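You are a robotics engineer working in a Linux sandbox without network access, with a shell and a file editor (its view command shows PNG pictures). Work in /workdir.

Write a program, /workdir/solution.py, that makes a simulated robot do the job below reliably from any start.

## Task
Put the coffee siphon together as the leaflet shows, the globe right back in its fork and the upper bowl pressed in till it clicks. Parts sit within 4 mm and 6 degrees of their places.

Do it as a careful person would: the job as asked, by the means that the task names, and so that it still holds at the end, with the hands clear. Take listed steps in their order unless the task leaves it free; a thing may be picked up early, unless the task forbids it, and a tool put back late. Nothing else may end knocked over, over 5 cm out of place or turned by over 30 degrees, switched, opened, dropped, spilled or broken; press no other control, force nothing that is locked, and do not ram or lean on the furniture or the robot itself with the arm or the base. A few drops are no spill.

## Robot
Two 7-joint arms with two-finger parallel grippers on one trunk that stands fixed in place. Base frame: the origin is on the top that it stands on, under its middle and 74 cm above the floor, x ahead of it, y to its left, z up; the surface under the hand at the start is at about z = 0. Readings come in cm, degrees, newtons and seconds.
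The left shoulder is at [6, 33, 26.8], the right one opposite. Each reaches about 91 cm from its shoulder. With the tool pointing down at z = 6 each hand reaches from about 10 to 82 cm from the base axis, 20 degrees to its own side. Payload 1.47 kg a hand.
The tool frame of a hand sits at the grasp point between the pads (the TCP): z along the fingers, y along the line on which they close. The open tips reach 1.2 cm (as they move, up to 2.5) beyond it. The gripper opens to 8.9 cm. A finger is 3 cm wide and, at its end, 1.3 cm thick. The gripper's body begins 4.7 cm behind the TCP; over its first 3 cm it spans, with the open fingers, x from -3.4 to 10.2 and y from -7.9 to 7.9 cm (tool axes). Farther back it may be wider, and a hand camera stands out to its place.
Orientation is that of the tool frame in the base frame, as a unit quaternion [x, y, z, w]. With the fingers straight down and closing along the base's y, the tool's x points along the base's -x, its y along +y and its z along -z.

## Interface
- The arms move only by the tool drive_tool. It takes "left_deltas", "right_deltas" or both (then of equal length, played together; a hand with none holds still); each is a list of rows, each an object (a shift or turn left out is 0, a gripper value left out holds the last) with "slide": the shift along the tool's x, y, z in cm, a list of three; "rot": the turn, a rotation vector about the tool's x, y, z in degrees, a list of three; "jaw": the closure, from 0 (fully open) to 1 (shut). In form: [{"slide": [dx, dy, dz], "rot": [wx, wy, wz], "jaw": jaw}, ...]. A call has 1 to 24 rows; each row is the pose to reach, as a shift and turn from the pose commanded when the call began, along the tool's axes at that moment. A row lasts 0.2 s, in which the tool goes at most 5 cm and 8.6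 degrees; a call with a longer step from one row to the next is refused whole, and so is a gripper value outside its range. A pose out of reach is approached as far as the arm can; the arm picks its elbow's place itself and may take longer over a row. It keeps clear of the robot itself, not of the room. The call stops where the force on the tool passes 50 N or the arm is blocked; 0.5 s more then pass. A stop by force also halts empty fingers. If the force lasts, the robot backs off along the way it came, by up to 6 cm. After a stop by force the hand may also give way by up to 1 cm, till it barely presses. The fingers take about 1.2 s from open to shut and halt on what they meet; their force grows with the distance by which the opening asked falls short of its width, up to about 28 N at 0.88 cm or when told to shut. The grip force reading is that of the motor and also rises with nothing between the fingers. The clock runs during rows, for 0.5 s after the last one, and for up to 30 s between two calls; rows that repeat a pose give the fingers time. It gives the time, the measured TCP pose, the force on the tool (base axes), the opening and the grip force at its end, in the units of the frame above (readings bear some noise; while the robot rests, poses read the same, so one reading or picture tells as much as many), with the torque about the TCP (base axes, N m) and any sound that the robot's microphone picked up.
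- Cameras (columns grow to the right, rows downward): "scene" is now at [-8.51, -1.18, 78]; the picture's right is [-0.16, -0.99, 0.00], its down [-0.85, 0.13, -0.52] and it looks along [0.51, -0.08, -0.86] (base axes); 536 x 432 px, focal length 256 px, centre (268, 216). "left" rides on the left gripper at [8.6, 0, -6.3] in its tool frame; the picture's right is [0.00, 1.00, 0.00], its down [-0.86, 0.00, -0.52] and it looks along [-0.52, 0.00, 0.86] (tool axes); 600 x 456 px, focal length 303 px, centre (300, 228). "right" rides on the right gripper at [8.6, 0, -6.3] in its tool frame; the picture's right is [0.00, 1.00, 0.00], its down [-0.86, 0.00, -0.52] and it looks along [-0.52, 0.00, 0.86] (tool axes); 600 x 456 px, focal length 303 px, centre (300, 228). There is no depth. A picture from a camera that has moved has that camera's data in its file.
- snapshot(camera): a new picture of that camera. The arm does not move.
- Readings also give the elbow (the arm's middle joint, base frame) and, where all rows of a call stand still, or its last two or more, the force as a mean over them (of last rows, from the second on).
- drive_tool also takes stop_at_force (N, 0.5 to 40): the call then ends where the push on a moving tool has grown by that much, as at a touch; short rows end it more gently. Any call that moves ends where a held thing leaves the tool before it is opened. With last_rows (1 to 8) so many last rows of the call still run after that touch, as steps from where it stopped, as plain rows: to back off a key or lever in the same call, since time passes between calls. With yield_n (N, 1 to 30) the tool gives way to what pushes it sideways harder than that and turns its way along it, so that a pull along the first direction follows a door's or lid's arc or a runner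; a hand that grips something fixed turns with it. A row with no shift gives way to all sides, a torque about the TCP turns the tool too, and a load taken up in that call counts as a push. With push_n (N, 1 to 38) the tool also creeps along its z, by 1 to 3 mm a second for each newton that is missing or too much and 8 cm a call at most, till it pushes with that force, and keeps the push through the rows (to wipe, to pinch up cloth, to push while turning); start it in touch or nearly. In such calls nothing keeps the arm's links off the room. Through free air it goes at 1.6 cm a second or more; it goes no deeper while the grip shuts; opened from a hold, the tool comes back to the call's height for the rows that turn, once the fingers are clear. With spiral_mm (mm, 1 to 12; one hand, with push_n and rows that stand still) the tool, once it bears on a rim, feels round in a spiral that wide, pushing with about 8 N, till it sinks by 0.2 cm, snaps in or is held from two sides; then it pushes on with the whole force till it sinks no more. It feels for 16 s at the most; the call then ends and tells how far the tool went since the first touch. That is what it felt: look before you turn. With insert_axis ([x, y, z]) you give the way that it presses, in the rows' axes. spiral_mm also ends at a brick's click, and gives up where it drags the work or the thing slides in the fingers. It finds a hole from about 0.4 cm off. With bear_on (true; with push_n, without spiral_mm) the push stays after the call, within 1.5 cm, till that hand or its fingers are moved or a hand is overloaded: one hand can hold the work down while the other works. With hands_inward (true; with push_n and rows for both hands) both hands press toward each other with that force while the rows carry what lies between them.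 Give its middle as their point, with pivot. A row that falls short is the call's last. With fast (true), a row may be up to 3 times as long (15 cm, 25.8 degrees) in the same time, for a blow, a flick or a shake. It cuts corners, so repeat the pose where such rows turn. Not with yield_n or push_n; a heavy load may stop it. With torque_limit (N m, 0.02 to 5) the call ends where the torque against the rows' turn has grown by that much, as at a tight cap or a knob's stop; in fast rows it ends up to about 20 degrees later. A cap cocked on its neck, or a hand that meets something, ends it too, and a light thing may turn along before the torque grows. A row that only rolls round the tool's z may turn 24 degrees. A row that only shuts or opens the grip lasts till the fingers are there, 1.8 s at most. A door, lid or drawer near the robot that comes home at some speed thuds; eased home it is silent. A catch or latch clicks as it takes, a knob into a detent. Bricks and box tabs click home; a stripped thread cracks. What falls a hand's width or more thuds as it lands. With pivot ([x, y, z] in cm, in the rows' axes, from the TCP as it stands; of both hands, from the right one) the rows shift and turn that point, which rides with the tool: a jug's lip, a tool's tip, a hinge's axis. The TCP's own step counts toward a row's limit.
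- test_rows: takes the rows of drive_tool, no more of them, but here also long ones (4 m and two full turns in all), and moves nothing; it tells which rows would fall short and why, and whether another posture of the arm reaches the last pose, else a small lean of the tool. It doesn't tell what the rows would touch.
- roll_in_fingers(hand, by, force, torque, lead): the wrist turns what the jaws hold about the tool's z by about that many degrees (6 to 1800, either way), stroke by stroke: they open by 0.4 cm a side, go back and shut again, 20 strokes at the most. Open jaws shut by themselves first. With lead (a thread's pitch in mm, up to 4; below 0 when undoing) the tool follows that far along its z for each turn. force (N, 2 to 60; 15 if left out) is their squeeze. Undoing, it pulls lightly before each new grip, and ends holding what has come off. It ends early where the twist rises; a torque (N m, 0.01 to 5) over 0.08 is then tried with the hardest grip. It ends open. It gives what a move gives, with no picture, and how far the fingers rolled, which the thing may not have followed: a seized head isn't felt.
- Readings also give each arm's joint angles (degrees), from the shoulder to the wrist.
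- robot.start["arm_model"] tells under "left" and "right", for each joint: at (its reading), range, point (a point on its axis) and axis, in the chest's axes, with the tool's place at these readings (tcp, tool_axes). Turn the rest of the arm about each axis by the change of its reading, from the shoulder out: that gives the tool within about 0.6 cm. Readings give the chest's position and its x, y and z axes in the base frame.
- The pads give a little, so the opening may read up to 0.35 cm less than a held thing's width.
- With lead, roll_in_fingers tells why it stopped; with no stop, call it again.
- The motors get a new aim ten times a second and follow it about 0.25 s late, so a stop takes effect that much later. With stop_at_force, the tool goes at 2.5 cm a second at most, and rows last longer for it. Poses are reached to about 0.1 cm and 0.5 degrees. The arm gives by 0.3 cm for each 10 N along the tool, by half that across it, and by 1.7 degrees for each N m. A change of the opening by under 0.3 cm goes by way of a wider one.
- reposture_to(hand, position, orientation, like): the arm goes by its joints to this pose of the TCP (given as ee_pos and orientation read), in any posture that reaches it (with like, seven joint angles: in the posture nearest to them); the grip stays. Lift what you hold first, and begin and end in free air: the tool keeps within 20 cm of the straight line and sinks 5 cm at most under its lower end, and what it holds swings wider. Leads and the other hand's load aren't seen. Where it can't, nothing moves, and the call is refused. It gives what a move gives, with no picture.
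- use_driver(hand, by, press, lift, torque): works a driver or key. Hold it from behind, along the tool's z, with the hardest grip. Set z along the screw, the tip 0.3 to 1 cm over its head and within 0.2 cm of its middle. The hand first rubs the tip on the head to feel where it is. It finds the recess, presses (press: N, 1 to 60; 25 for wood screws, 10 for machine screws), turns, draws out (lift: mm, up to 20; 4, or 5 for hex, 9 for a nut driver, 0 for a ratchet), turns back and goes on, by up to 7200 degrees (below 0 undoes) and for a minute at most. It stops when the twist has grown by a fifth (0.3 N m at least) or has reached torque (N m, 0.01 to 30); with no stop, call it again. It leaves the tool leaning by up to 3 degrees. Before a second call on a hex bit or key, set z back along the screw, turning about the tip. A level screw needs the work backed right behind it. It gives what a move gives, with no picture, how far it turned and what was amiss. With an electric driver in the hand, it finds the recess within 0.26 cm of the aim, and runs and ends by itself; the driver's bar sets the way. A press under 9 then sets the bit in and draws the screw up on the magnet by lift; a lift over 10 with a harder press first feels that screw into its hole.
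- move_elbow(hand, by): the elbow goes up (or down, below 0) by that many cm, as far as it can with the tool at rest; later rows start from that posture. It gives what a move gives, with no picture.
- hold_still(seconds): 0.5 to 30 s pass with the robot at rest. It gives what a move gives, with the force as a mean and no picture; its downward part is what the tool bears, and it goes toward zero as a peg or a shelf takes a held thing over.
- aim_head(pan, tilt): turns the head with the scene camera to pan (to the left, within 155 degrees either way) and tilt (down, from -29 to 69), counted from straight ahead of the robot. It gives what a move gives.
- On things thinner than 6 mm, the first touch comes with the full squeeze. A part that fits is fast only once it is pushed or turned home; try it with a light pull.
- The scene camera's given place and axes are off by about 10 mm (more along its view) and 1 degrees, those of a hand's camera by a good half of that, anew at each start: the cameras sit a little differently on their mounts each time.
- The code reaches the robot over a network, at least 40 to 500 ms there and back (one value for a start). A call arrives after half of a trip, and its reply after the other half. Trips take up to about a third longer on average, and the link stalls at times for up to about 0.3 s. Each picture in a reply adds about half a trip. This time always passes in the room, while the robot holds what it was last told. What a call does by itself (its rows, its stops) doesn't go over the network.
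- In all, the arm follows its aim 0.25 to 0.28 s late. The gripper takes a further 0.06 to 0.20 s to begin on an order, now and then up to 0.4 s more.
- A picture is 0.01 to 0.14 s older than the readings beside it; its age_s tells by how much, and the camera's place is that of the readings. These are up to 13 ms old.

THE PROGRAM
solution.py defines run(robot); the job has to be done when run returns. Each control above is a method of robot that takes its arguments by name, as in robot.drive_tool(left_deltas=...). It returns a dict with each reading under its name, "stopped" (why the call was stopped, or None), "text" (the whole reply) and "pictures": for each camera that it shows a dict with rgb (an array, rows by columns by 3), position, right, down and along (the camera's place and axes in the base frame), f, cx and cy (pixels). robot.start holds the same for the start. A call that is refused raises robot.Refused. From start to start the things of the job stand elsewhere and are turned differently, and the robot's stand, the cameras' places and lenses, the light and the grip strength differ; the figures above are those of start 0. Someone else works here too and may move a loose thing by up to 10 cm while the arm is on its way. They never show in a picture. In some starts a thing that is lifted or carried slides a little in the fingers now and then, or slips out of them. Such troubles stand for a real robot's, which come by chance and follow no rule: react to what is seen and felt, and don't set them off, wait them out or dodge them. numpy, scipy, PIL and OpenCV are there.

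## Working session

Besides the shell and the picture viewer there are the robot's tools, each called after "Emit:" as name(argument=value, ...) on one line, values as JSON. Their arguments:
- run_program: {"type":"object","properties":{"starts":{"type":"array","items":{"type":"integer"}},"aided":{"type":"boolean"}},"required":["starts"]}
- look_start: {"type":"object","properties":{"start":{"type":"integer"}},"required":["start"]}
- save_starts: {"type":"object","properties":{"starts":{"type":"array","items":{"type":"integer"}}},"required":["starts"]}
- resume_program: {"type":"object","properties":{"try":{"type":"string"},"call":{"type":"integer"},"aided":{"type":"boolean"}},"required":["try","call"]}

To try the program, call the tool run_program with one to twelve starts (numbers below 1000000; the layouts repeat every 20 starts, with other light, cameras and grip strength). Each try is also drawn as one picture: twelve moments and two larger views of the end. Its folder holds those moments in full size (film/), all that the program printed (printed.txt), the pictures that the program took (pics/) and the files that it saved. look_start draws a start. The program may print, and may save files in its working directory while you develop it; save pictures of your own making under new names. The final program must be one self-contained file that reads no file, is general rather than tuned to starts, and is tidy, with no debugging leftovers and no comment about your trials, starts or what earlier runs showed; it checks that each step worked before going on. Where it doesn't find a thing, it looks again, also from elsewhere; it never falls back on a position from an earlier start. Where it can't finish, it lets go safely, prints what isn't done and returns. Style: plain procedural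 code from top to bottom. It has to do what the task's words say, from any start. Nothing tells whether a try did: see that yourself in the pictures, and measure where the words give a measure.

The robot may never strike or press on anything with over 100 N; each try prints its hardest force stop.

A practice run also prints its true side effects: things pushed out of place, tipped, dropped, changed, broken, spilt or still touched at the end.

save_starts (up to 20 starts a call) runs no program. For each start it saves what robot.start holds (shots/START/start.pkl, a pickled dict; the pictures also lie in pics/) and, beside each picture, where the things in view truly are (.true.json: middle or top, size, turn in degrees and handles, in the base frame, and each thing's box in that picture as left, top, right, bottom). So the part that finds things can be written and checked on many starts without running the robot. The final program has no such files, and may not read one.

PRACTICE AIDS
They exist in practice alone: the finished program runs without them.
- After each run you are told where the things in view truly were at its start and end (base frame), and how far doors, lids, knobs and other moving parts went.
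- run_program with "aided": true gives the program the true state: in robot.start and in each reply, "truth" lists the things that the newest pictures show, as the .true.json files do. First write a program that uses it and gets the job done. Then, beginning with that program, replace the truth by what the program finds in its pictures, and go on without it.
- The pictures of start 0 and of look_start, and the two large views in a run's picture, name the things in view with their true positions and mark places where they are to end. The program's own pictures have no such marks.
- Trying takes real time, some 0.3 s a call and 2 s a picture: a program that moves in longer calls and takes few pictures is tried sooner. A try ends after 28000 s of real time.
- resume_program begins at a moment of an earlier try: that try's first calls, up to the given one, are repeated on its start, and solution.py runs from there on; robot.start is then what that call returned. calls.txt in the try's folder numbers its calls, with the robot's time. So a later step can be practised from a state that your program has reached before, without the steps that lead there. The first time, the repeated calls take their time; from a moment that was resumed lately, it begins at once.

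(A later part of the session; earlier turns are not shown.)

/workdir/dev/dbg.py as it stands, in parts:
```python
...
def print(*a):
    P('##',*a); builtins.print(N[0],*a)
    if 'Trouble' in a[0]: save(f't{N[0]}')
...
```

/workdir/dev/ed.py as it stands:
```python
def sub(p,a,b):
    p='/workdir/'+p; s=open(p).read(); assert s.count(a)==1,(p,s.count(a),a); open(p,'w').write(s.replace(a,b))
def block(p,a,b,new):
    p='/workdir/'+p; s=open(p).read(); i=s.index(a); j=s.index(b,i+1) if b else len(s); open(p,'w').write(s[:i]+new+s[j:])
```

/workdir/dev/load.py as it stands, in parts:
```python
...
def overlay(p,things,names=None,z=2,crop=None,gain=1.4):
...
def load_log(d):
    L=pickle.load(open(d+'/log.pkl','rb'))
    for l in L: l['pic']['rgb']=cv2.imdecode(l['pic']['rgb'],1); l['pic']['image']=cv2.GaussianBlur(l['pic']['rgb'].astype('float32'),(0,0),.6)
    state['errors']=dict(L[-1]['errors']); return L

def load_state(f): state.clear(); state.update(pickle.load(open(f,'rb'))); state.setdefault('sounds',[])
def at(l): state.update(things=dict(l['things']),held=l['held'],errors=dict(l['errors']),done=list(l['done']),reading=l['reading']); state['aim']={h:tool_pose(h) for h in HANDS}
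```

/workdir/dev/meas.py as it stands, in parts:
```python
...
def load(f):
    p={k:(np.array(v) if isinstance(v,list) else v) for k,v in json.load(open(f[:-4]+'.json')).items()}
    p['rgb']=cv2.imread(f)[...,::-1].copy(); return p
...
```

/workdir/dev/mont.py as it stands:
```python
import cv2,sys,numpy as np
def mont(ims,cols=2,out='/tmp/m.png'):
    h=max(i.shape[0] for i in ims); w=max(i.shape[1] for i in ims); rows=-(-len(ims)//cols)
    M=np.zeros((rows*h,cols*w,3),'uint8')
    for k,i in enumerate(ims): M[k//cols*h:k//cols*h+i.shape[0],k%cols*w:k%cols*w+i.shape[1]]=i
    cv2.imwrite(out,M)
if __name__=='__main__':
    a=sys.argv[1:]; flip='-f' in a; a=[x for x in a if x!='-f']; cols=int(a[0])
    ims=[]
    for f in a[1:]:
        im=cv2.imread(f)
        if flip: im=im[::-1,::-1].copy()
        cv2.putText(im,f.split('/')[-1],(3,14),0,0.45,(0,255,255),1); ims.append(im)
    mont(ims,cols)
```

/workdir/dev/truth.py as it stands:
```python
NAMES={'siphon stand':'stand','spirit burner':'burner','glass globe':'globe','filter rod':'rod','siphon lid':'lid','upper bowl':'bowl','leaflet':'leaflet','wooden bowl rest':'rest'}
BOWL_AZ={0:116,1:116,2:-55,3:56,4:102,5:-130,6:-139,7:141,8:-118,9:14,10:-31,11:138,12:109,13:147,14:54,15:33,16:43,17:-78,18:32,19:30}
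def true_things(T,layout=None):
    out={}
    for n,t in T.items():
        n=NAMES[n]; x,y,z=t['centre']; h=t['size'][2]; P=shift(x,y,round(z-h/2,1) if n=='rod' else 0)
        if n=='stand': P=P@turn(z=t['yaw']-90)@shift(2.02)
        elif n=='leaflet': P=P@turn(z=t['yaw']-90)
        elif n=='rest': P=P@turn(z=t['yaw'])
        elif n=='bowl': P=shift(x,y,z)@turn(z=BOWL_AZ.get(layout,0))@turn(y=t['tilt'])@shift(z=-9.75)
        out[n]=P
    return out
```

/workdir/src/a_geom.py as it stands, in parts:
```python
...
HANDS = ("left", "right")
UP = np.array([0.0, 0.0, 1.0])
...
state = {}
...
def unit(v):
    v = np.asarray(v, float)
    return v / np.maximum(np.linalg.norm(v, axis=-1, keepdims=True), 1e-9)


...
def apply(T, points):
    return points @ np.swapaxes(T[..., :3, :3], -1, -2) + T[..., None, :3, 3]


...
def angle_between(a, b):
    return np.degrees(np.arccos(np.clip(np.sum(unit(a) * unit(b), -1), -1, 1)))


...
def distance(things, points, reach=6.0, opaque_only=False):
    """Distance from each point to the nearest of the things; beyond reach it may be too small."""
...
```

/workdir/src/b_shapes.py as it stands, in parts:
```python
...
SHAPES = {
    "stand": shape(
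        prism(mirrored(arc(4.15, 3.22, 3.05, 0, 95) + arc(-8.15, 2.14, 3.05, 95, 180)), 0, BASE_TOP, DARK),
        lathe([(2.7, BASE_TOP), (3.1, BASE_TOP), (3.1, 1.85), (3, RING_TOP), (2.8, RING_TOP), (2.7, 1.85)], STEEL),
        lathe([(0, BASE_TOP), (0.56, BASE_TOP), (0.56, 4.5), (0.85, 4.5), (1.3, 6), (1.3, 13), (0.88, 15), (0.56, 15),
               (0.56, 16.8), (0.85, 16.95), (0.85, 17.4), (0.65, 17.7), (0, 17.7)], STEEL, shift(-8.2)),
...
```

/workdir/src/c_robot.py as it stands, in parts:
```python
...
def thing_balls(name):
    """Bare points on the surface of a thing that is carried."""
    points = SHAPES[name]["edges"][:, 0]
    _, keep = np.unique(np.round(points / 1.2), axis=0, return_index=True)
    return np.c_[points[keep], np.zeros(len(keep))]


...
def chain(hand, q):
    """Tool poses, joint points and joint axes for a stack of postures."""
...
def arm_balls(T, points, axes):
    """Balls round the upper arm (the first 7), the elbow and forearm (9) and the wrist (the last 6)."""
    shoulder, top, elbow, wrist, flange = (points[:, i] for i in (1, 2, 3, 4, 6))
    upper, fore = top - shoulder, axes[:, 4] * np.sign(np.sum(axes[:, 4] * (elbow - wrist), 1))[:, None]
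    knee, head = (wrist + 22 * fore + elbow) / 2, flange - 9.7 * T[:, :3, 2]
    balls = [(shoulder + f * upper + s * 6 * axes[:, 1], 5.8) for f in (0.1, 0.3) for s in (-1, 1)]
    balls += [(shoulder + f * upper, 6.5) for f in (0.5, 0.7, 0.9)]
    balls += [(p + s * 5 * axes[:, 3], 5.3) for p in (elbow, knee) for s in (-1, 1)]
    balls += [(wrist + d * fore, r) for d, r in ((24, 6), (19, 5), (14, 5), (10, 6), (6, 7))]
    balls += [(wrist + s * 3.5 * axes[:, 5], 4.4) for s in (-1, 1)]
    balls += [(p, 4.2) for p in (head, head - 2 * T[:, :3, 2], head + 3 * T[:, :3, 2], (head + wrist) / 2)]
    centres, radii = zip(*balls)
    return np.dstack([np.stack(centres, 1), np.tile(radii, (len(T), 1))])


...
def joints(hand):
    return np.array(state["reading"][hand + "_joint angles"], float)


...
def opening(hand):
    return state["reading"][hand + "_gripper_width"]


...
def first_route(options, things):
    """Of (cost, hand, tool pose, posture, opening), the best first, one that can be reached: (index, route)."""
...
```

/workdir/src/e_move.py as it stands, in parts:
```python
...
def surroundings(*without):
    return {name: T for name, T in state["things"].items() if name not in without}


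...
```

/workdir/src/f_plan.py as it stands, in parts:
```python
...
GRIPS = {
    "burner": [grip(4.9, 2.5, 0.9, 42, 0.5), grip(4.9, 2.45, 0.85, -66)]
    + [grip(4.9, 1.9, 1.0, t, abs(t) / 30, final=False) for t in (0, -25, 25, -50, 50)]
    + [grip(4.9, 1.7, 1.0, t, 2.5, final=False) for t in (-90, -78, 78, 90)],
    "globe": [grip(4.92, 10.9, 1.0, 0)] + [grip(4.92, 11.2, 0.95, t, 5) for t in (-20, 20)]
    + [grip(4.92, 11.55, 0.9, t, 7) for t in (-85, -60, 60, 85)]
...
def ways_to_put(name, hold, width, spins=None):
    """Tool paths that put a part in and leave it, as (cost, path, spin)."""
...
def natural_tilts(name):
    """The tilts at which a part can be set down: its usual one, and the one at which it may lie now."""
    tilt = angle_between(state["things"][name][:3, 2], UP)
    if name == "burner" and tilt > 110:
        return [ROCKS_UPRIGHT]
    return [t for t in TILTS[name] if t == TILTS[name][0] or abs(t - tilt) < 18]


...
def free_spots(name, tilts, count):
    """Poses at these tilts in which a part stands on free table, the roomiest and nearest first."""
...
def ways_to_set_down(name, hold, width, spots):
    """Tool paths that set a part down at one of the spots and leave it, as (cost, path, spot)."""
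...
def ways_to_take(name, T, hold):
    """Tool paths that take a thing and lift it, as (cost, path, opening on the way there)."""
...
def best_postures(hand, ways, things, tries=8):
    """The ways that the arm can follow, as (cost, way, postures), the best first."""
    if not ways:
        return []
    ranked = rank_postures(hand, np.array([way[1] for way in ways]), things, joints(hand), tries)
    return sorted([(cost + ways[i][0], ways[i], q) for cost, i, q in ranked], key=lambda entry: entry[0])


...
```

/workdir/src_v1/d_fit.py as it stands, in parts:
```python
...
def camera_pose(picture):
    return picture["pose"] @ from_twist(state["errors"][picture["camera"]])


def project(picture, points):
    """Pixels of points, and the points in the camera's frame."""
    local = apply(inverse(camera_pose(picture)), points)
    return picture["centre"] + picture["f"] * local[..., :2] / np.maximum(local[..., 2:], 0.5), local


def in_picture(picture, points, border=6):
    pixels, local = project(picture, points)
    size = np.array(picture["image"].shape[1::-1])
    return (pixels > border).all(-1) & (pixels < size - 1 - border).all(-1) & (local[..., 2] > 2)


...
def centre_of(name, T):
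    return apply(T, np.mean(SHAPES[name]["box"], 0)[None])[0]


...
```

```bash
cd /workdir; cat > /tmp/a.py <<'E'
exec(open('/workdir/dev/load.py').read())
load_state('runs/023_start59/state_t520.pkl')
C=[]
for d in ('023_start59','023_start61','023_start60'):
  L=pickle.load(open(f'runs/{d}/log.pkl','rb'))
  for k,l in enumerate(L):
    at(l); p=l['pic']; p['image']=np.zeros((456,600,3)) if p['camera']!='scene' else np.zeros((432,536,3))
    for h in HANDS:
        if h==p['camera']: continue
        T,pts,ax=chain(h,joints(h)); w=pts[0,4]; eye=camera_pose(p)[:3,3]
        if in_picture(p,w[None],70)[0]:
            v=unit(w-eye); C.append((np.linalg.norm(w-eye)*(1+2*abs(v@ax[0,5])+abs(v@ax[0,4])),d,k,h,l))
C.sort(key=lambda c:c[0]); ims=[]; seen=[]
for c,d,k,h,l in C:
    at(l); p=l['pic']
    key=np.r_[joints(h),camera_pose(p)[:3,3]]
    if any(abs(key-s).max()<25 for s in seen): continue
    seen.append(key)
    im=np.ascontiguousarray(cv2.imdecode(p['rgb'],1)[...,::-1])
    F=chain(h,joints(h)); B=arm_balls(*F)[0]; px,loc=project(p,B[:,:3])
    for i,(u,z,r) in enumerate(zip(px,loc[:,2],B[:,3])):
        if z>r+1 and i>=7: cv2.circle(im,u.round().astype(int).tolist(),int(p['f']*r/z),(0,0,255) if i not in(16,17) else (0,255,0),1)
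    w=F[1][0,4]; a=project(p,np.array([w,w+10*F[2][0,5]]))[0].round().astype(int); cv2.arrowedLine(im,a[0].tolist(),a[1].tolist(),(255,0,0),2)
    c0=a[0]; im=cv2.copyMakeBorder(im,200,200,200,200,cv2.BORDER_CONSTANT)[c0[1]+50:c0[1]+350,c0[0]+50:c0[0]+350]
    ims.append(cv2.resize(im,(480,480))); print(d,k,h,p['camera'],c)
    if len(ims)==6: break
cv2.imwrite('/tmp/o.png',np.vstack([np.hstack(ims[:3]),np.hstack(ims[3:])]))
E
python3 /tmp/a.py
```

```text
023_start59 88 right left 53.1949017689332
023_start61 177 left right 105.48910020563291Traceback (most recent call last):
  File "/tmp/a.py", line 27, in <module>
    cv2.imwrite('/tmp/o.png',np.vstack([np.hstack(ims[:3]),np.hstack(ims[3:])]))
                                                           ~~~~~~~~~^^^^^^^^^
    return _nx.concatenate(arrs, 1, dtype=dtype, casting=casting)
           ~~~~~~~~~~~~~~~^^^^^^^^^^^^^^^^^^^^^^^^^^^^^^^^^^^^^^^
ValueError: need at least one array to concatenate
```

View /tmp/o.png

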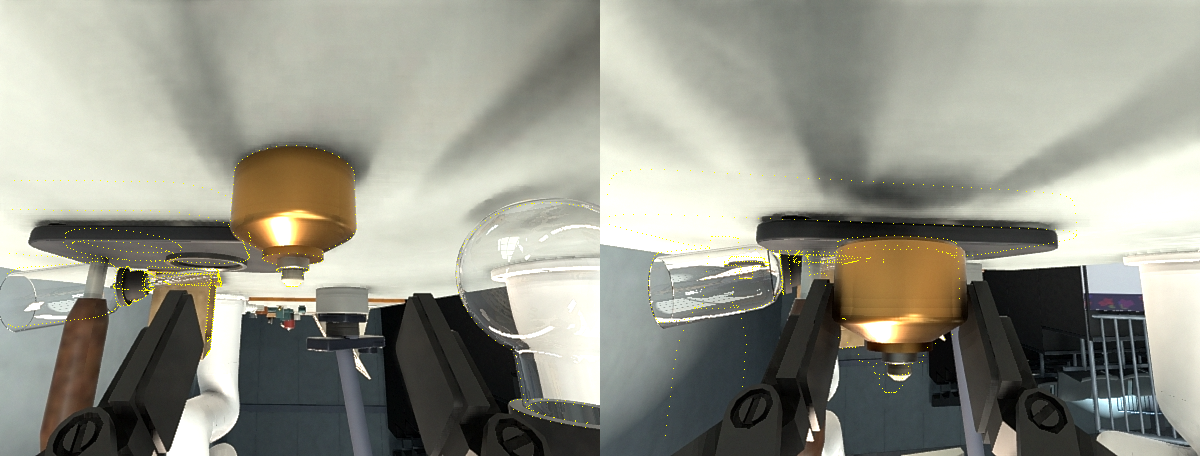

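```bash
cd /workdir; cat > /tmp/a.py <<'E'
exec(open('/workdir/dev/load.py').read())
load_state('runs/023_start59/state_t520.pkl')
C=[]
for d in sorted(glob.glob('runs/02[03]_*')):
  L=pickle.load(open(f'{d}/log.pkl','rb'))
  for k,l in enumerate(L):
    at(l); p=l['pic']; p['image']=np.broadcast_to(0,(456,600,3)) if p['camera']!='scene' else np.broadcast_to(0,(432,536,3))
    for h in HANDS:
        if h==p['camera']: continue
        T,pts,ax=chain(h,joints(h)); w=pts[0,4]; eye=camera_pose(p)[:3,3]
        if in_picture(p,w[None],25)[0]:
            v=unit(w-eye); C.append((np.linalg.norm(w-eye)*(1+2*abs(v@ax[0,5])+abs(v@ax[0,4])),d,k,h,l))
  C.sort(key=lambda c:c[0]); C=C[:60]
ims=[]; seen=[]
for c,d,k,h,l in C:
    at(l); p=l['pic']
    key=np.r_[joints(h),camera_pose(p)[:3,3]]
    if any(abs(key-s).max()<15 for s in seen): continue
    seen.append(key)
    im=np.ascontiguousarray(cv2.imdecode(p['rgb'],1)[...,::-1])
    F=chain(h,joints(h)); B=arm_balls(*F)[0]; px,loc=project(p,B[:,:3])
    for i,(u,z,r) in enumerate(zip(px,loc[:,2],B[:,3])):
        if z>r+1 and i>=7: cv2.circle(im,u.round().astype(int).tolist(),int(p['f']*r/z),(0,0,255) if i not in(16,17) else (0,255,0),1)
    w=F[1][0,4]; a=project(p,np.array([w,w+10*F[2][0,5]]))[0].round().astype(int); cv2.arrowedLine(im,a[0].tolist(),a[1].tolist(),(255,0,0),2)
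    c0=a[0]; im=cv2.copyMakeBorder(im,200,200,200,200,cv2.BORDER_CONSTANT)[c0[1]+70:c0[1]+330,c0[0]+70:c0[0]+330]
    ims.append(cv2.resize(im,(480,480))); print(d,k,h,p['camera'],c)
    if len(ims)==6: break
ims+=[0*ims[0]]*6
cv2.imwrite('/tmp/o.png',np.vstack([np.hstack(ims[:3]),np.hstack(ims[3:6])]))
E
python3 /tmp/a.py
```

```text
runs/020_start54 35 right left 47.279708800489445
runs/023_start59 88 right left 53.1949017689332
runs/020_start50 41 right left 55.99060631595422
runs/020_start53 42 right left 62.802661070131734
runs/020_start63 39 right left 67.62559394924551
runs/023_start65 80 right left 67.77086058627802
```

View /tmp/o.png

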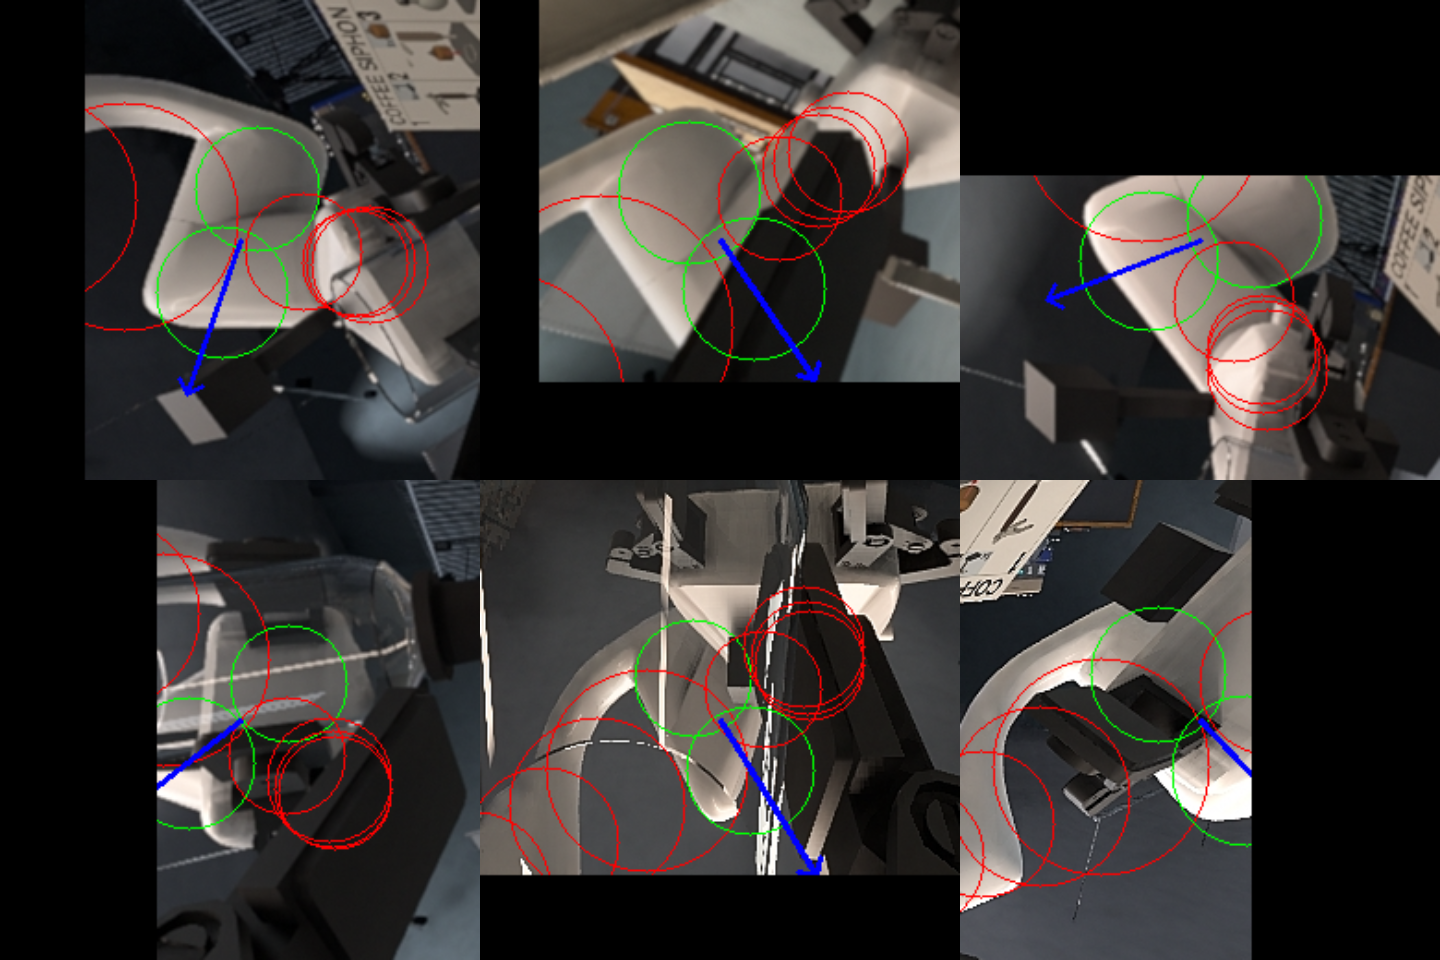

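```bash
cd /workdir; rm -rf src_v1; cp -r src src_v2; cat > /tmp/e.py <<'E'
exec(open('/workdir/dev/ed.py').read())
sub('src/c_robot.py','''    balls += [(wrist + d * fore, r) for d, r in ((24, 6), (19, 5), (14, 5), (10, 6), (6, 7))]
    balls += [(wrist + s * 3.5 * axes[:, 5], 4.4) for s in (-1, 1)]
''','''    balls += [(wrist + d * fore - s * axes[:, 5], r) for d, s, r in (
        (24, 0, 6), (19, 1, 5), (14.5, 3.3, 5), (10, 4.8, 4.8), (5, 5, 4.8), (7, 0, 4.5), (0, 4.6, 5.4), (0, -2.8, 5.3))]
''')
sub('src/c_robot.py','the elbow and forearm (9)','the elbow and forearm (10)')
E
python3 /tmp/e.py; sed -i "s/i not in(16,17)/i not in(17,18)/; s/C=C\[:60\]/C=[c for c in C if c[3]=='right'][:30]+[c for c in C if c[3]=='left'][:30]/; s/^for c,d,k,h,l in C:/for c,d,k,h,l in C:\n    if h=='right' and len(ims)>=2: continue/" /tmp/a.py; python3 /tmp/a.py
```

```text
runs/020_start54 35 right left 47.279708800489445
runs/023_start59 88 right left 53.1949017689332
runs/020_start51 35 left right 72.71670704115631
runs/023_start64 79 left right 81.82556613400966
runs/020_start63 32 left right 94.14635157839611
runs/020_start47 15 left right 100.85249010230919
```

View /tmp/o.png

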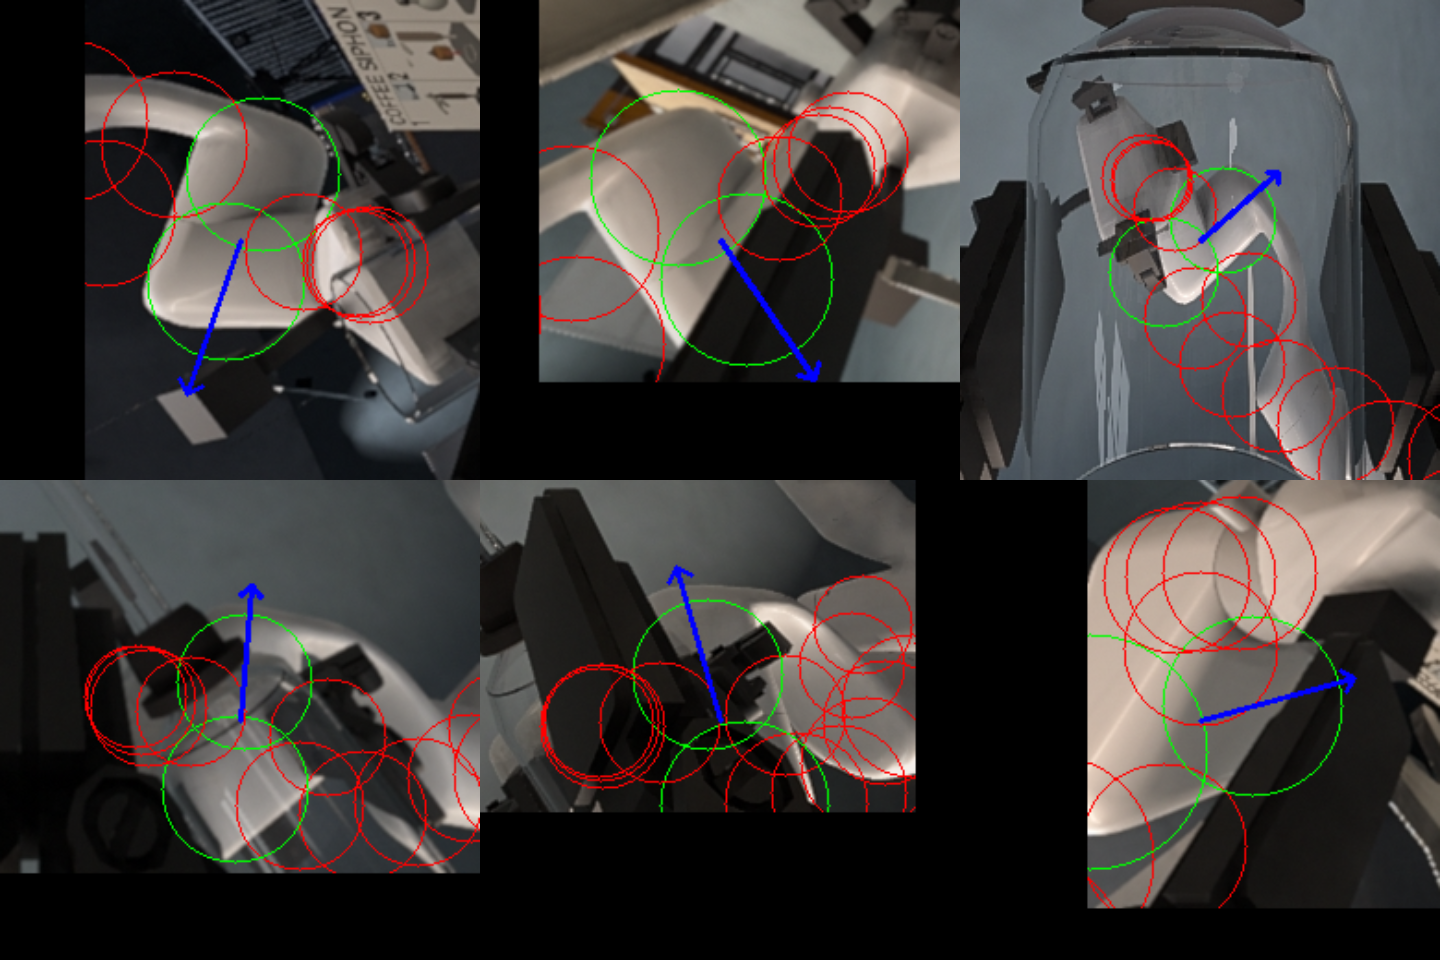

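```bash
cd /workdir; cat > /tmp/e.py <<'E'
exec(open('/workdir/dev/ed.py').read())
sub('src/c_robot.py','''(wrist + d * fore - s * axes[:, 5], r)''','''(wrist + d * fore + s * bow, r)''')
sub('src/c_robot.py','''    knee, head = (wrist''','''    bow = axes[:, 5] * np.sign(shoulder[:, 1:2])
    knee, head = (wrist''')
E
python3 /tmp/e.py; sed -i "s/len(ims)>=2/len(ims)>=0/" /tmp/a.py; python3 /tmp/a.py; cat > /tmp/b.py <<'E'
exec(open('/workdir/dev/load.py').read())
load_state('runs/023_start59/state_t520.pkl')
for q in np.linspace([-46,36,-7,69.5,48.5,142.5,-136],[-4,61,-15,77,49,144,-153],12): 
    B=arm_balls(*chain('right',q))[0]; print(q.round(),(distance(surroundings(),B[:,:3],20)-B[:,3]).round(1)[11:])
E
python3 /tmp/b.py
```

```text
runs/020_start51 35 left right 72.71670704115631
runs/023_start64 79 left right 81.82556613400966
runs/020_start63 32 left right 94.14635157839611
runs/020_start47 15 left right 100.85249010230919
runs/020_start45 44 left right 101.28204954388715
runs/023_start61 177 left right 105.48910020563291
[ -46.   36.   -7.   70.   48.  142. -136.] [20.4 19.6 17.4 15.9 16.7 17.3 14.9 16.1 10.4 11.1  9.5 13.7]
[ -42.   38.   -8.   70.   49.  143. -138.] [18.5 17.3 16.3 14.7 13.1 15.4 10.9 13.5  6.9  7.4  6.4 10.1]
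[ -38.   41.   -8.   71.   49.  143. -139.] [16.7 15.3 13.5 11.5  9.5 12.3  7.  10.5  4.4  4.5  4.3  7. ]
[ -35.   43.   -9.   72.   49.  143. -141.] [15.1 13.8 10.8  8.5  6.2  9.7  3.5  8.3  3.8  3.6  4.1  5. ]
[ -31.   45.  -10.   72.   49.  143. -142.] [13.6 11.7  8.4  5.7  3.3  7.8  0.7  7.3  5.   4.9  5.3  4.8]
[ -27.   47.  -11.   73.   49.  143. -144.] [12.  10.1  6.5  3.7  1.5  6.9  0.1  7.6  6.3  6.2  6.5  6.1]
[ -23.   50.  -11.   74.   49.  143. -145.] [10.8  8.9  5.3  2.7  1.6  7.1  1.4  8.9  7.4  7.4  7.5  7.3]
[ -19.   52.  -12.   74.   49.  143. -147.] [ 9.9  8.3  5.   3.1  2.8  8.2  2.6 10.1  8.4  8.4  8.4  8.4]
[ -15.   54.  -13.   75.   49.  144. -148.] [ 9.6  8.3  5.6  4.2  4.   9.3  3.7 11.2  9.2  9.2  9.1  9.3]
[ -12.   56.  -14.   76.   49.  144. -150.] [ 9.6  9.   6.6  5.2  5.  10.3  4.7 12.1  9.7  9.8  9.6 10.1]
[  -8.   59.  -14.   76.   49.  144. -151.] [10.1  9.9  7.5  6.1  5.8 11.1  5.4 12.9 10.1 10.2  9.9 10.6]
[  -4.   61.  -15.   77.   49.  144. -153.] [10.8 10.7  8.3  6.8  6.4 11.7  6.  13.4 10.2 10.4  9.9 11. ]
```

View /tmp/o.png

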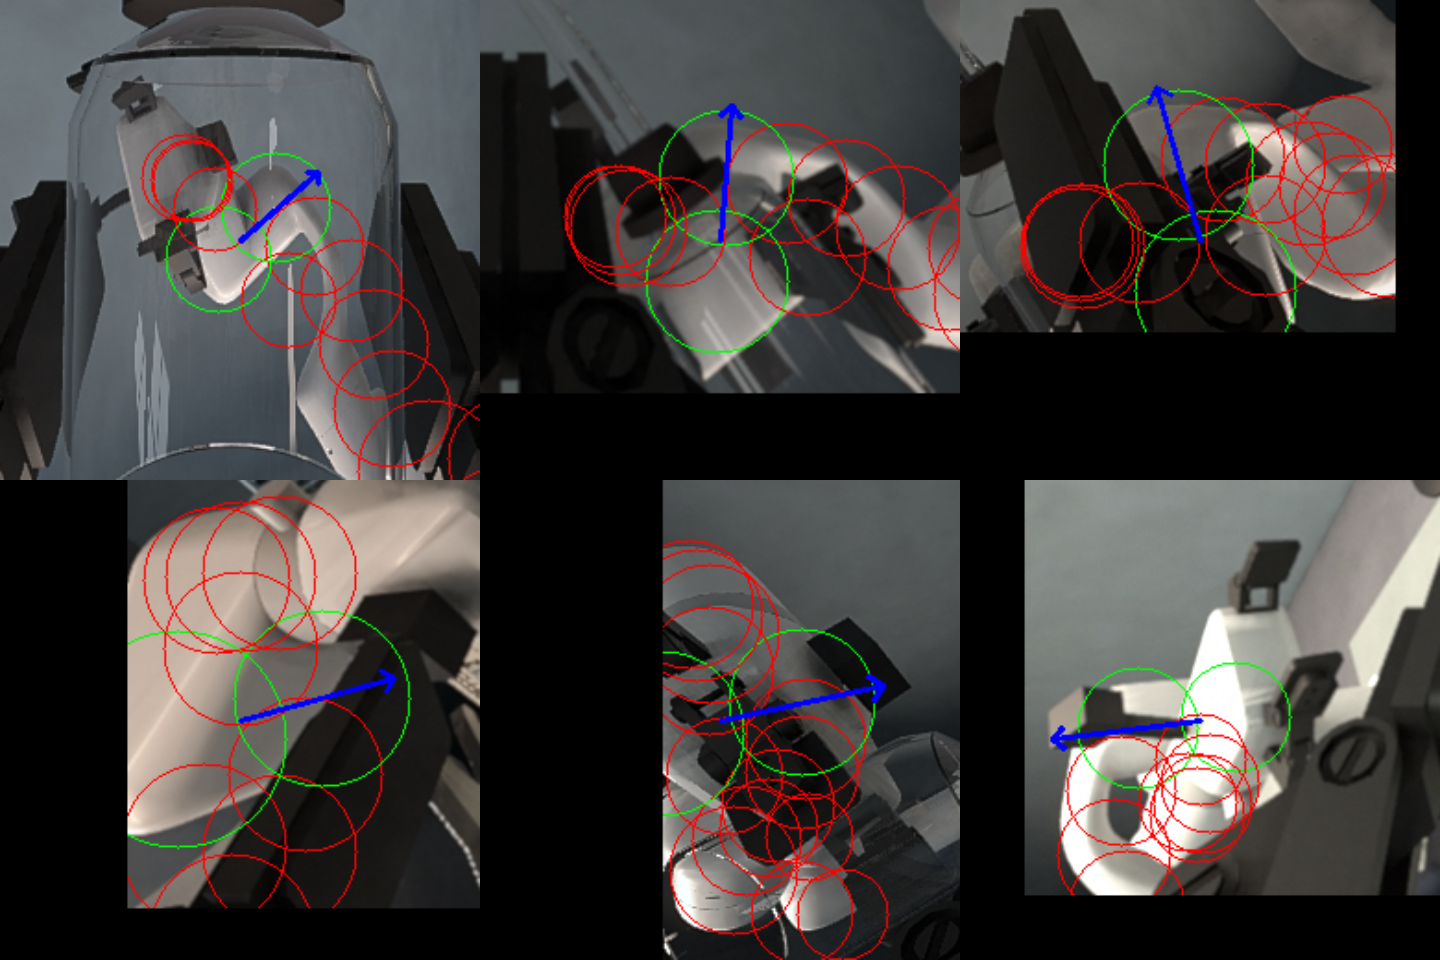

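```bash
cd /workdir; cat > /tmp/a.py <<'E'
exec(open('/workdir/dev/load.py').read())
for d,a,b in (('023_start59','state_109','state_t119'),('023_start60','state_463','state_t476')):
    load_state(f'runs/{d}/{a}.pkl'); 
    name='globe' if '59' in d else 'bowl'
    spots=free_spots(name,natural_tilts(name),5); print([ (s[:3,3],angle_between(s[:3,2],UP)) for s in spots])
    load_state(f'runs/{d}/{b}.pkl'); hand,name,hold=state['held']; print(hand,name,hold,opening(hand))
    for s in spots:
        ways=ways_to_set_down(name,hold,opening(hand),[s]); r=best_postures(hand,ways,surroundings(name))
        print(s[:3,3],len(ways),len(r), r and first_route([(cost, hand, way[1][0], q[0], None) for cost, way, q in r], surroundings(name))[0])
    ways=ways_to_put(name,hold,opening(hand)); print('put',len(ways),len(best_postures(hand,ways,surroundings(name))))
E
python3 /tmp/a.py; grep -E "^\[(46[3-9]|47[0-9]) " runs/023_start60/log.txt | cut -c1-200;  grep -E "^\[(39[3-9]|40[0-9]) " runs/023_start60/log.txt | cut -c1-250
```

```text
[(array([ 57.  , -30.  ,  -0.02]), np.float64(0.0)), (array([ 30.  , -33.  ,  -0.02]), np.float64(0.0)), (array([ 21.  , -15.  ,  -0.02]), np.float64(0.0)), (array([ 27.  , -24.  ,  -0.02]), np.float64(0.0)), (array([ 57.  , -39.  ,  -0.02]), np.float64(0.0))]
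right globe [[ 1.    0.   -0.   -0.09]
 [ 0.   -1.    0.    0.  ]
 [-0.   -0.   -1.   12.29]
 [ 0.    0.    0.    1.  ]] 5.0
[ 57.   -30.    -0.02] 24 122 0
[ 30.   -33.    -0.02] 24 9 0
[ 21.   -15.    -0.02] 24 4 0
[ 27.   -24.    -0.02] 24 11 0
[ 57.   -39.    -0.02] 24 120 0
put 24 102
[(array([ 54.  , -17.43,   0.56]), np.float64(79.0)), (array([ 22.79, -26.29,   0.56]), np.float64(79.0)), (array([ 58.79, -44.29,   0.56]), np.float64(79.0)), (array([18.  ,  0.57,  0.56]), np.float64(79.0)), (array([26.29, -7.21,  0.56]), np.float64(79.0))]
right bowl [[ 0.34 -0.    0.94 -1.53]
 [-0.   -1.    0.   -0.03]
 [ 0.94 -0.   -0.34  8.11]
 [ 0.    0.    0.    1.  ]] 3.09
[ 54.   -17.43   0.56] 3 12 None
[ 22.79 -26.29   0.56] 3 1 None
[ 58.79 -44.29   0.56] 3 16 None
[18.    0.57  0.56] 3 3 0
[26.29 -7.21  0.56] 3 0 []
put 0 0
[463 t761 p91]   recognise bowl True 5 bowl:0.34/246
[463 t761 p91]   examined bowl [26.37 -7.83  2.85] bowl:0.34/246 err[ 0.17 -0.13  0.05] tilt 86.7/86 [26.2, -7.7, 2.8]
[463 t761 p91] survey ['burner', 'globe'] burner[ 38.  -19.    3.7]@0 globe[ 37.9 -19.   12.5]@0 stand[ 36.4 -17.8   8.9]@0 rest[26.8  6.5  5.2]@0 leaflet[ 39.4 -48.5  13.3]@0 lid[46.2  5.3  1.6]@0 ro
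[463 t761 p91] INSTALL bowl real 969
[463 t761 p91]  take bowl right cost 6.9 tilt -70 w 5.7
[470 t780 p92]   confirm bowl:0.65/117 [ 0.04 -0.07 -0.06] err[ 0.21 -0.2  -0.01] tilt 86.0/86
[473 t783 p93]   confirm bowl:0.73/109 [ 0.04 -0.09 -0.06] err[ 0.25 -0.29 -0.07] tilt 86.1/86
[476 t792 p93]   lifted w3.09 g26.6 F[-4.3, -1.2, -1.9] M[-0.06, 0.08, -0.22] z12.15
[476 t792 p93] ## Trouble: there is no way to carry the bowl on.
[393 t637 p75]   recognise bowl True 5 bowl:0.63/258
[393 t637 p75]   examined bowl [27.4  -7.41  2.8 ] bowl:0.63/258 err[ 0.1  -0.21 -0.  ] tilt 86.4/86 [27.3, -7.2, 2.8]
[393 t637 p75] survey ['burner', 'globe'] burner[ 38.  -19.    3.7]@0 globe[ 37.9 -19.   12.5]@0 stand[ 36.4 -17.8   8.9]@0 rest[26.8  6.5  5.2]@0 leaflet[ 39.4 -48.5  13.3]@0 lid[46.2  5.3  1.6]@0 rod[24. 10. 12.]@0 bowl[27.4 -7.4  2.8]@86 real 808
[393 t637 p75] INSTALL bowl real 808
[393 t637 p75]  take bowl left cost 9.1 tilt 90 w 5.7
[399 t661 p76]   confirm bowl:0.67/145 [-0.11  0.16 -0.07] err[-0.01 -0.05 -0.07] tilt 84.4/86
[402 t664 p77]   confirm bowl:0.72/154 [-0.05  0.03  0.01] err[-0.06 -0.02 -0.07] tilt 84.8/86
[403 t667 p77]     drive_tool left w5.68 g0.1 F[-0.8, 0.7, -0.7] M[-0.08, -0.05, 0.01] z4.89 stopped in row 2 (left hand): the force on the tool changed by as much as was asked; the c []
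[403 t667 p77] ## Trouble: the hand met something on its way to the bowl.
```

```bash
cd /workdir; cat > /tmp/a.py <<'E'
exec(open('/workdir/dev/load.py').read())
def why(name):
    T=state['things'][name]; print(name,centre_of(name,T),T[:3,2],'low',apply(T,SHAPES[name]['edges'][:,0])[:,2].min(), 'gap',distance(surroundings(name),apply(T,thing_balls(name)[:,:3]),20).min())
    for hold in GRIPS[name]:
        t=ways_to_take(name,T,hold)
        print('  ',round(np.degrees(np.arctan2(-hold['pose'][0,2],-hold['pose'][2,2]))),hold['final'],len(t),[len(best_postures(h,t,surroundings())) for h in HANDS])
    print('  spots',[(s[:2,3],round(angle_between(s[:3,2],UP))) for s in free_spots(name,natural_tilts(name),5)])
for d,a,n in (('023_start64','state_t529','rod'),('023_start68','state_t583','rod'),('023_start56','state_t320','globe'),('023_start62','state_t293','globe'),('023_start61','state_t247','globe')):
    load_state(f'runs/{d}/{a}.pkl'); why(n)
E
python3 /tmp/a.py; grep -E "take|aside|insert|in_place" runs/023_start61/log.txt | cut -c1-150 | tail -42
```

```text
rod [32.58 19.7   1.1 ] [ 0.05  1.   -0.08] low -0.03606661372758513 gap 3.90123570663756
   0 True 0 [0, 0]
   -25 True 0 [0, 0]
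   25 True 0 [0, 0]
   -90 True 0 [0, 0]
   90 True 0 [0, 0]
  spots [(array([23.32, 21.07]), 93), (array([ 9.68, 11.93]), 93), (array([ 54.  , -14.86]), 93), (array([ 51.68, -17.93]), 93), (array([ 47.93, -21.68]), 93)]
rod [41.71 12.03  1.28] [-0.99  0.08 -0.1 ] low 0.062422813585275794 gap 0.25499769565037317
   0 True 0 [0, 0]
   -25 True 0 [0, 0]
   25 True 0 [0, 0]
   -90 True 0 [0, 0]
   90 True 0 [0, 0]
  spots [(array([51.  ,  0.14]), 93), (array([48.68, -2.93]), 93), (array([57.07, -0.68]), 93), (array([53.93, -6.68]), 93), (array([47.86, -9.  ]), 93)]
globe [ 39.71 -34.68   3.51] [-0.34 -0.92 -0.2 ] low -0.010126052318997658 gap 1.657142857142857
   0 True 0 [0, 0]
   -20 True 0 [0, 0]
   20 True 0 [0, 0]
   -85 True 0 [0, 0]
   -60 True 0 [0, 0]
   60 True 0 [0, 0]
   85 True 0 [0, 0]
   -80 False 0 [0, 0]
   -55 False 0 [0, 0]
   55 False 0 [0, 0]
   80 False 0 [0, 0]
  spots [(array([ 48., -30.]), 0), (array([ 54., -24.]), 0), (array([ 54., -36.]), 0), (array([ 54., -15.]), 0), (array([39., 12.]), 0)]
globe [ 75.17 -24.93   3.53] [ 0.95  0.23 -0.2 ] low 0.01036553684049668 gap 14.367414156289907
   0 True 0 [0, 0]
   -20 True 0 [0, 0]
   20 True 0 [0, 0]
   -85 True 2 [0, 0]
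   -60 True 1 [0, 0]
   60 True 1 [0, 0]
   85 True 2 [0, 0]
   -80 False 2 [0, 0]
   -55 False 0 [0, 0]
   55 False 1 [0, 0]
   80 False 2 [0, 0]
  spots [(array([ 60., -27.]), 0), (array([ 60., -36.]), 0), (array([ 51., -27.]), 0), (array([ 62.49, -27.  ]), 102), (array([ 60.  , -27.51]), 102)]
globe [ 67.78 -26.68   3.5 ] [ 0.74  0.64 -0.2 ] low -0.018185520613367423 gap 9.754826788648668
   0 True 0 [0, 0]
   -20 True 0 [0, 0]
   20 True 0 [0, 0]
   -85 True 1 [0, 0]
   -60 True 1 [0, 0]
   60 True 1 [0, 0]
   85 True 1 [0, 0]
   -80 False 1 [0, 0]
   -55 False 0 [0, 0]
   55 False 1 [0, 0]
   80 False 1 [0, 0]
  spots [(array([ 63., -30.]), 0), (array([ 63., -39.]), 0), (array([ 54., -36.]), 0), (array([ 63., -48.]), 0), (array([48., -6.]), 0)]
[292 t559 p59]  aside ('globe', 'globe', inf) False
[292 t559 p59]  aside ('bowl', 'globe', inf) False
[292 t559 p59]  aside ('lid', 'globe', inf) False
[292 t559 p59]  aside ('rod', 'globe', inf) False
[292 t559 p59] ## Trouble: there is no way to take the globe.
[340 t666 p70]   in_place burner True 11 burner:0.66/473 [ 0.02  0.01 -0.01] 3.6 err[ 0.04  0.1  -0.01] tilt 3.6/0
[340 t666 p70]  take globe right cost 13.2 tilt -85 w 7.5
[362 t725 p72]  aside ('globe', 'globe', 11.066527311394639) True
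[362 t725 p72]  take globe right cost 1.6 tilt -0 w 7.5
[404 t807 p79]   insert True w4.99 g26.8 F[3.0, -2.1, 0.3] M[-0.07, -0.01, 0.02] z19.05 off [-0.02  0.    0.03  0.15  0.07]
[410 t816 p81]   in_place globe True 2 globe:0.66/231 [-0.05  0.03  0.  ] 0.7 err[-0.02  0.05  0.01] tilt 0.7/0
[415 t827 p81]  take bowl right cost 7.9 tilt 70 w 8.4
[481 t940 p94]   in_place burner True 11 burner:0.57/351 [ 0.    0.01 -0.01] 2.9 err[ 0.02  0.1  -0.02] tilt 2.9/0
[481 t940 p94]   in_place globe True 11 globe:0.65/707 [-0.03  0.03 -0.05] 0.1 err[-0.01  0.03 -0.04] tilt 0.1/0
[495 t971 p97]  take bowl right cost 10.6 tilt 70 w 7.0
[543 t1061 p104]   insert True w6.03 g27.4 F[0.1, -0.8, 0.4] M[0.0, -0.02, 0.02] z26.32 off [-0.    0.08 -0.    0.28  0.12]
[549 t1070 p106]   in_place bowl True 2 bowl:0.55/202 [-0.02  0.02  0.03] 0.3 err[0.06 0.01 0.03] tilt 0.3/0
[553 t1079 p106]  take rod right cost 3.3 tilt -0 w 3.9
[615 t1184 p119]   in_place burner True 11 burner:0.55/350 [ 0.01 -0.15 -0.05] 3.9 err[ 0.03 -0.06 -0.  ] tilt 3.9/0
[615 t1184 p119]   in_place globe True 11 globe:0.65/333 [-0.04  0.   -0.14] 0.9 err[-0.02 -0.01 -0.08] tilt 0.9/0
[615 t1184 p119]   in_place bowl True 11 bowl:0.59/431 [-0.02  0.   -0.14] 0.1 err[-0.04 -0.   -0.14] tilt 0.1/0
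[701 t1338 p139]   in_place burner True 22 burner:0.56/800 [ 0.01 -0.12  0.01] 4.2 err[ 0.03 -0.04  0.06] tilt 4.2/0
[701 t1338 p139]   in_place globe True 22 globe:0.66/682 [-0.04  0.01 -0.12] 0.6 err[-0.02 -0.   -0.06] tilt 0.6/0
[701 t1338 p139]   in_place bowl True 22 bowl:0.58/940 [-0.03 -0.   -0.12] 0.1 err[-0.05 -0.   -0.12] tilt 0.1/0
[714 t1369 p142]  take rod right cost 16.3 tilt 90 w 3.9
[738 t1427 p144]  aside ('rod', 'rod', 11.503975765706155) True
[738 t1427 p144]  take rod right cost 11.8 tilt 90 w 3.9
[780 t1500 p151]   insert True w1.24 g27.5 F[0.0, -0.4, 0.0] M[-0.01, -0.01, -0.02] z29.64 off [ 0.04 -0.03 -0.39  0.12  0.01]
[786 t1509 p153]   in_place rod True 2 rod:0.58/114 [-0.01 -0.06 -0.08] 0.3 err[ 0.05 -0.03 -0.05] tilt 0.3/0
[789 t1518 p153]  take lid right cost 4.1 tilt -0 w 4.4
[856 t1629 p166]   in_place burner True 11 burner:0.57/317 [ 0.04 -0.07  0.01] 2.7 err[0.05 0.03 0.09] tilt 2.7/0
[856 t1629 p166]   in_place globe True 11 globe:0.62/368 [-0.01  0.02 -0.2 ] 0.4 err[ 0.    0.02 -0.11] tilt 0.4/0
[856 t1629 p166]   in_place bowl True 11 bowl:0.63/516 [ 0.03  0.03 -0.15] 0.1 err[ 0.03  0.05 -0.11] tilt 0.1/0
[856 t1629 p166]   in_place rod True 11 rod:0.68/273 [ 0.02  0.   -0.07] 0.2 err[ 0.02  0.02 -0.03] tilt 0.2/0
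[872 t1661 p169]  take lid right cost 3.5 tilt -0 w 4.4
[914 t1755 p175]   insert True w1.88 g28.0 F[1.2, -0.3, 0.1] M[-0.01, 0.03, 0.03] z31.53 off [ 0.08 -0.02  0.13 -0.1  -0.07]
[920 t1764 p177]   in_place lid True 2 lid:0.77/154 [-0.07  0.13  0.01] 1.4 err[0.01 0.12 0.09] tilt 1.4/0
[936 t1801 p179]   in_place burner True 2 burner:0.53/100 [-0.1  -0.07  0.03] 1.3 err[-0.04  0.09  0.16] tilt 1.3/0
[936 t1801 p179]   in_place globe True 2 globe:0.67/91 [-0.04  0.04 -0.15] 0.6 err[ 0.02  0.1  -0.01] tilt 0.6/0
[936 t1801 p179]   in_place bowl True 2 bowl:0.58/115 [-0.01 -0.06 -0.24] 1.6 err[ 0.02  0.04 -0.16] tilt 1.6/0
[936 t1801 p179]   in_place rod True 2 rod:0.73/63 [-0.02 -0.06 -0.17] 0.6 err[ 0.    0.04 -0.08] tilt 0.6/0
[936 t1801 p179]   in_place lid True 2 lid:0.80/102 [-0.01  0.09 -0.16] 0.8 err[ 0.01  0.1  -0.08] tilt 0.8/0
```

```bash
cd /workdir; cat > /tmp/a.py <<'E'
exec(open('/workdir/dev/load.py').read())
rows=[]
for d,a,b,c in (('023_start57',86,97,(11.1,-7.9,1)),('023_start60',118,129,(35.9,12.7,1)),('023_start65',86,97,(12.5,-5.3,1)),('023_start64',87,98,(32.6,19.7,1))):
    L=load_log('runs/'+d); ims=[]
    for l in L[a:b]:
        at(l); p=l['pic']
        if in_picture(p,np.array([c]))[0]: ims.append(overlay(p,{},z=2,crop=(c,90),gain=1.0))
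    ims+=[0*ims[0]]*8; rows.append(np.hstack(ims[:8]))
cv2.imwrite('/tmp/o.png',np.vstack(rows))
E
python3 /tmp/a.py
```

```text
(no output)
```

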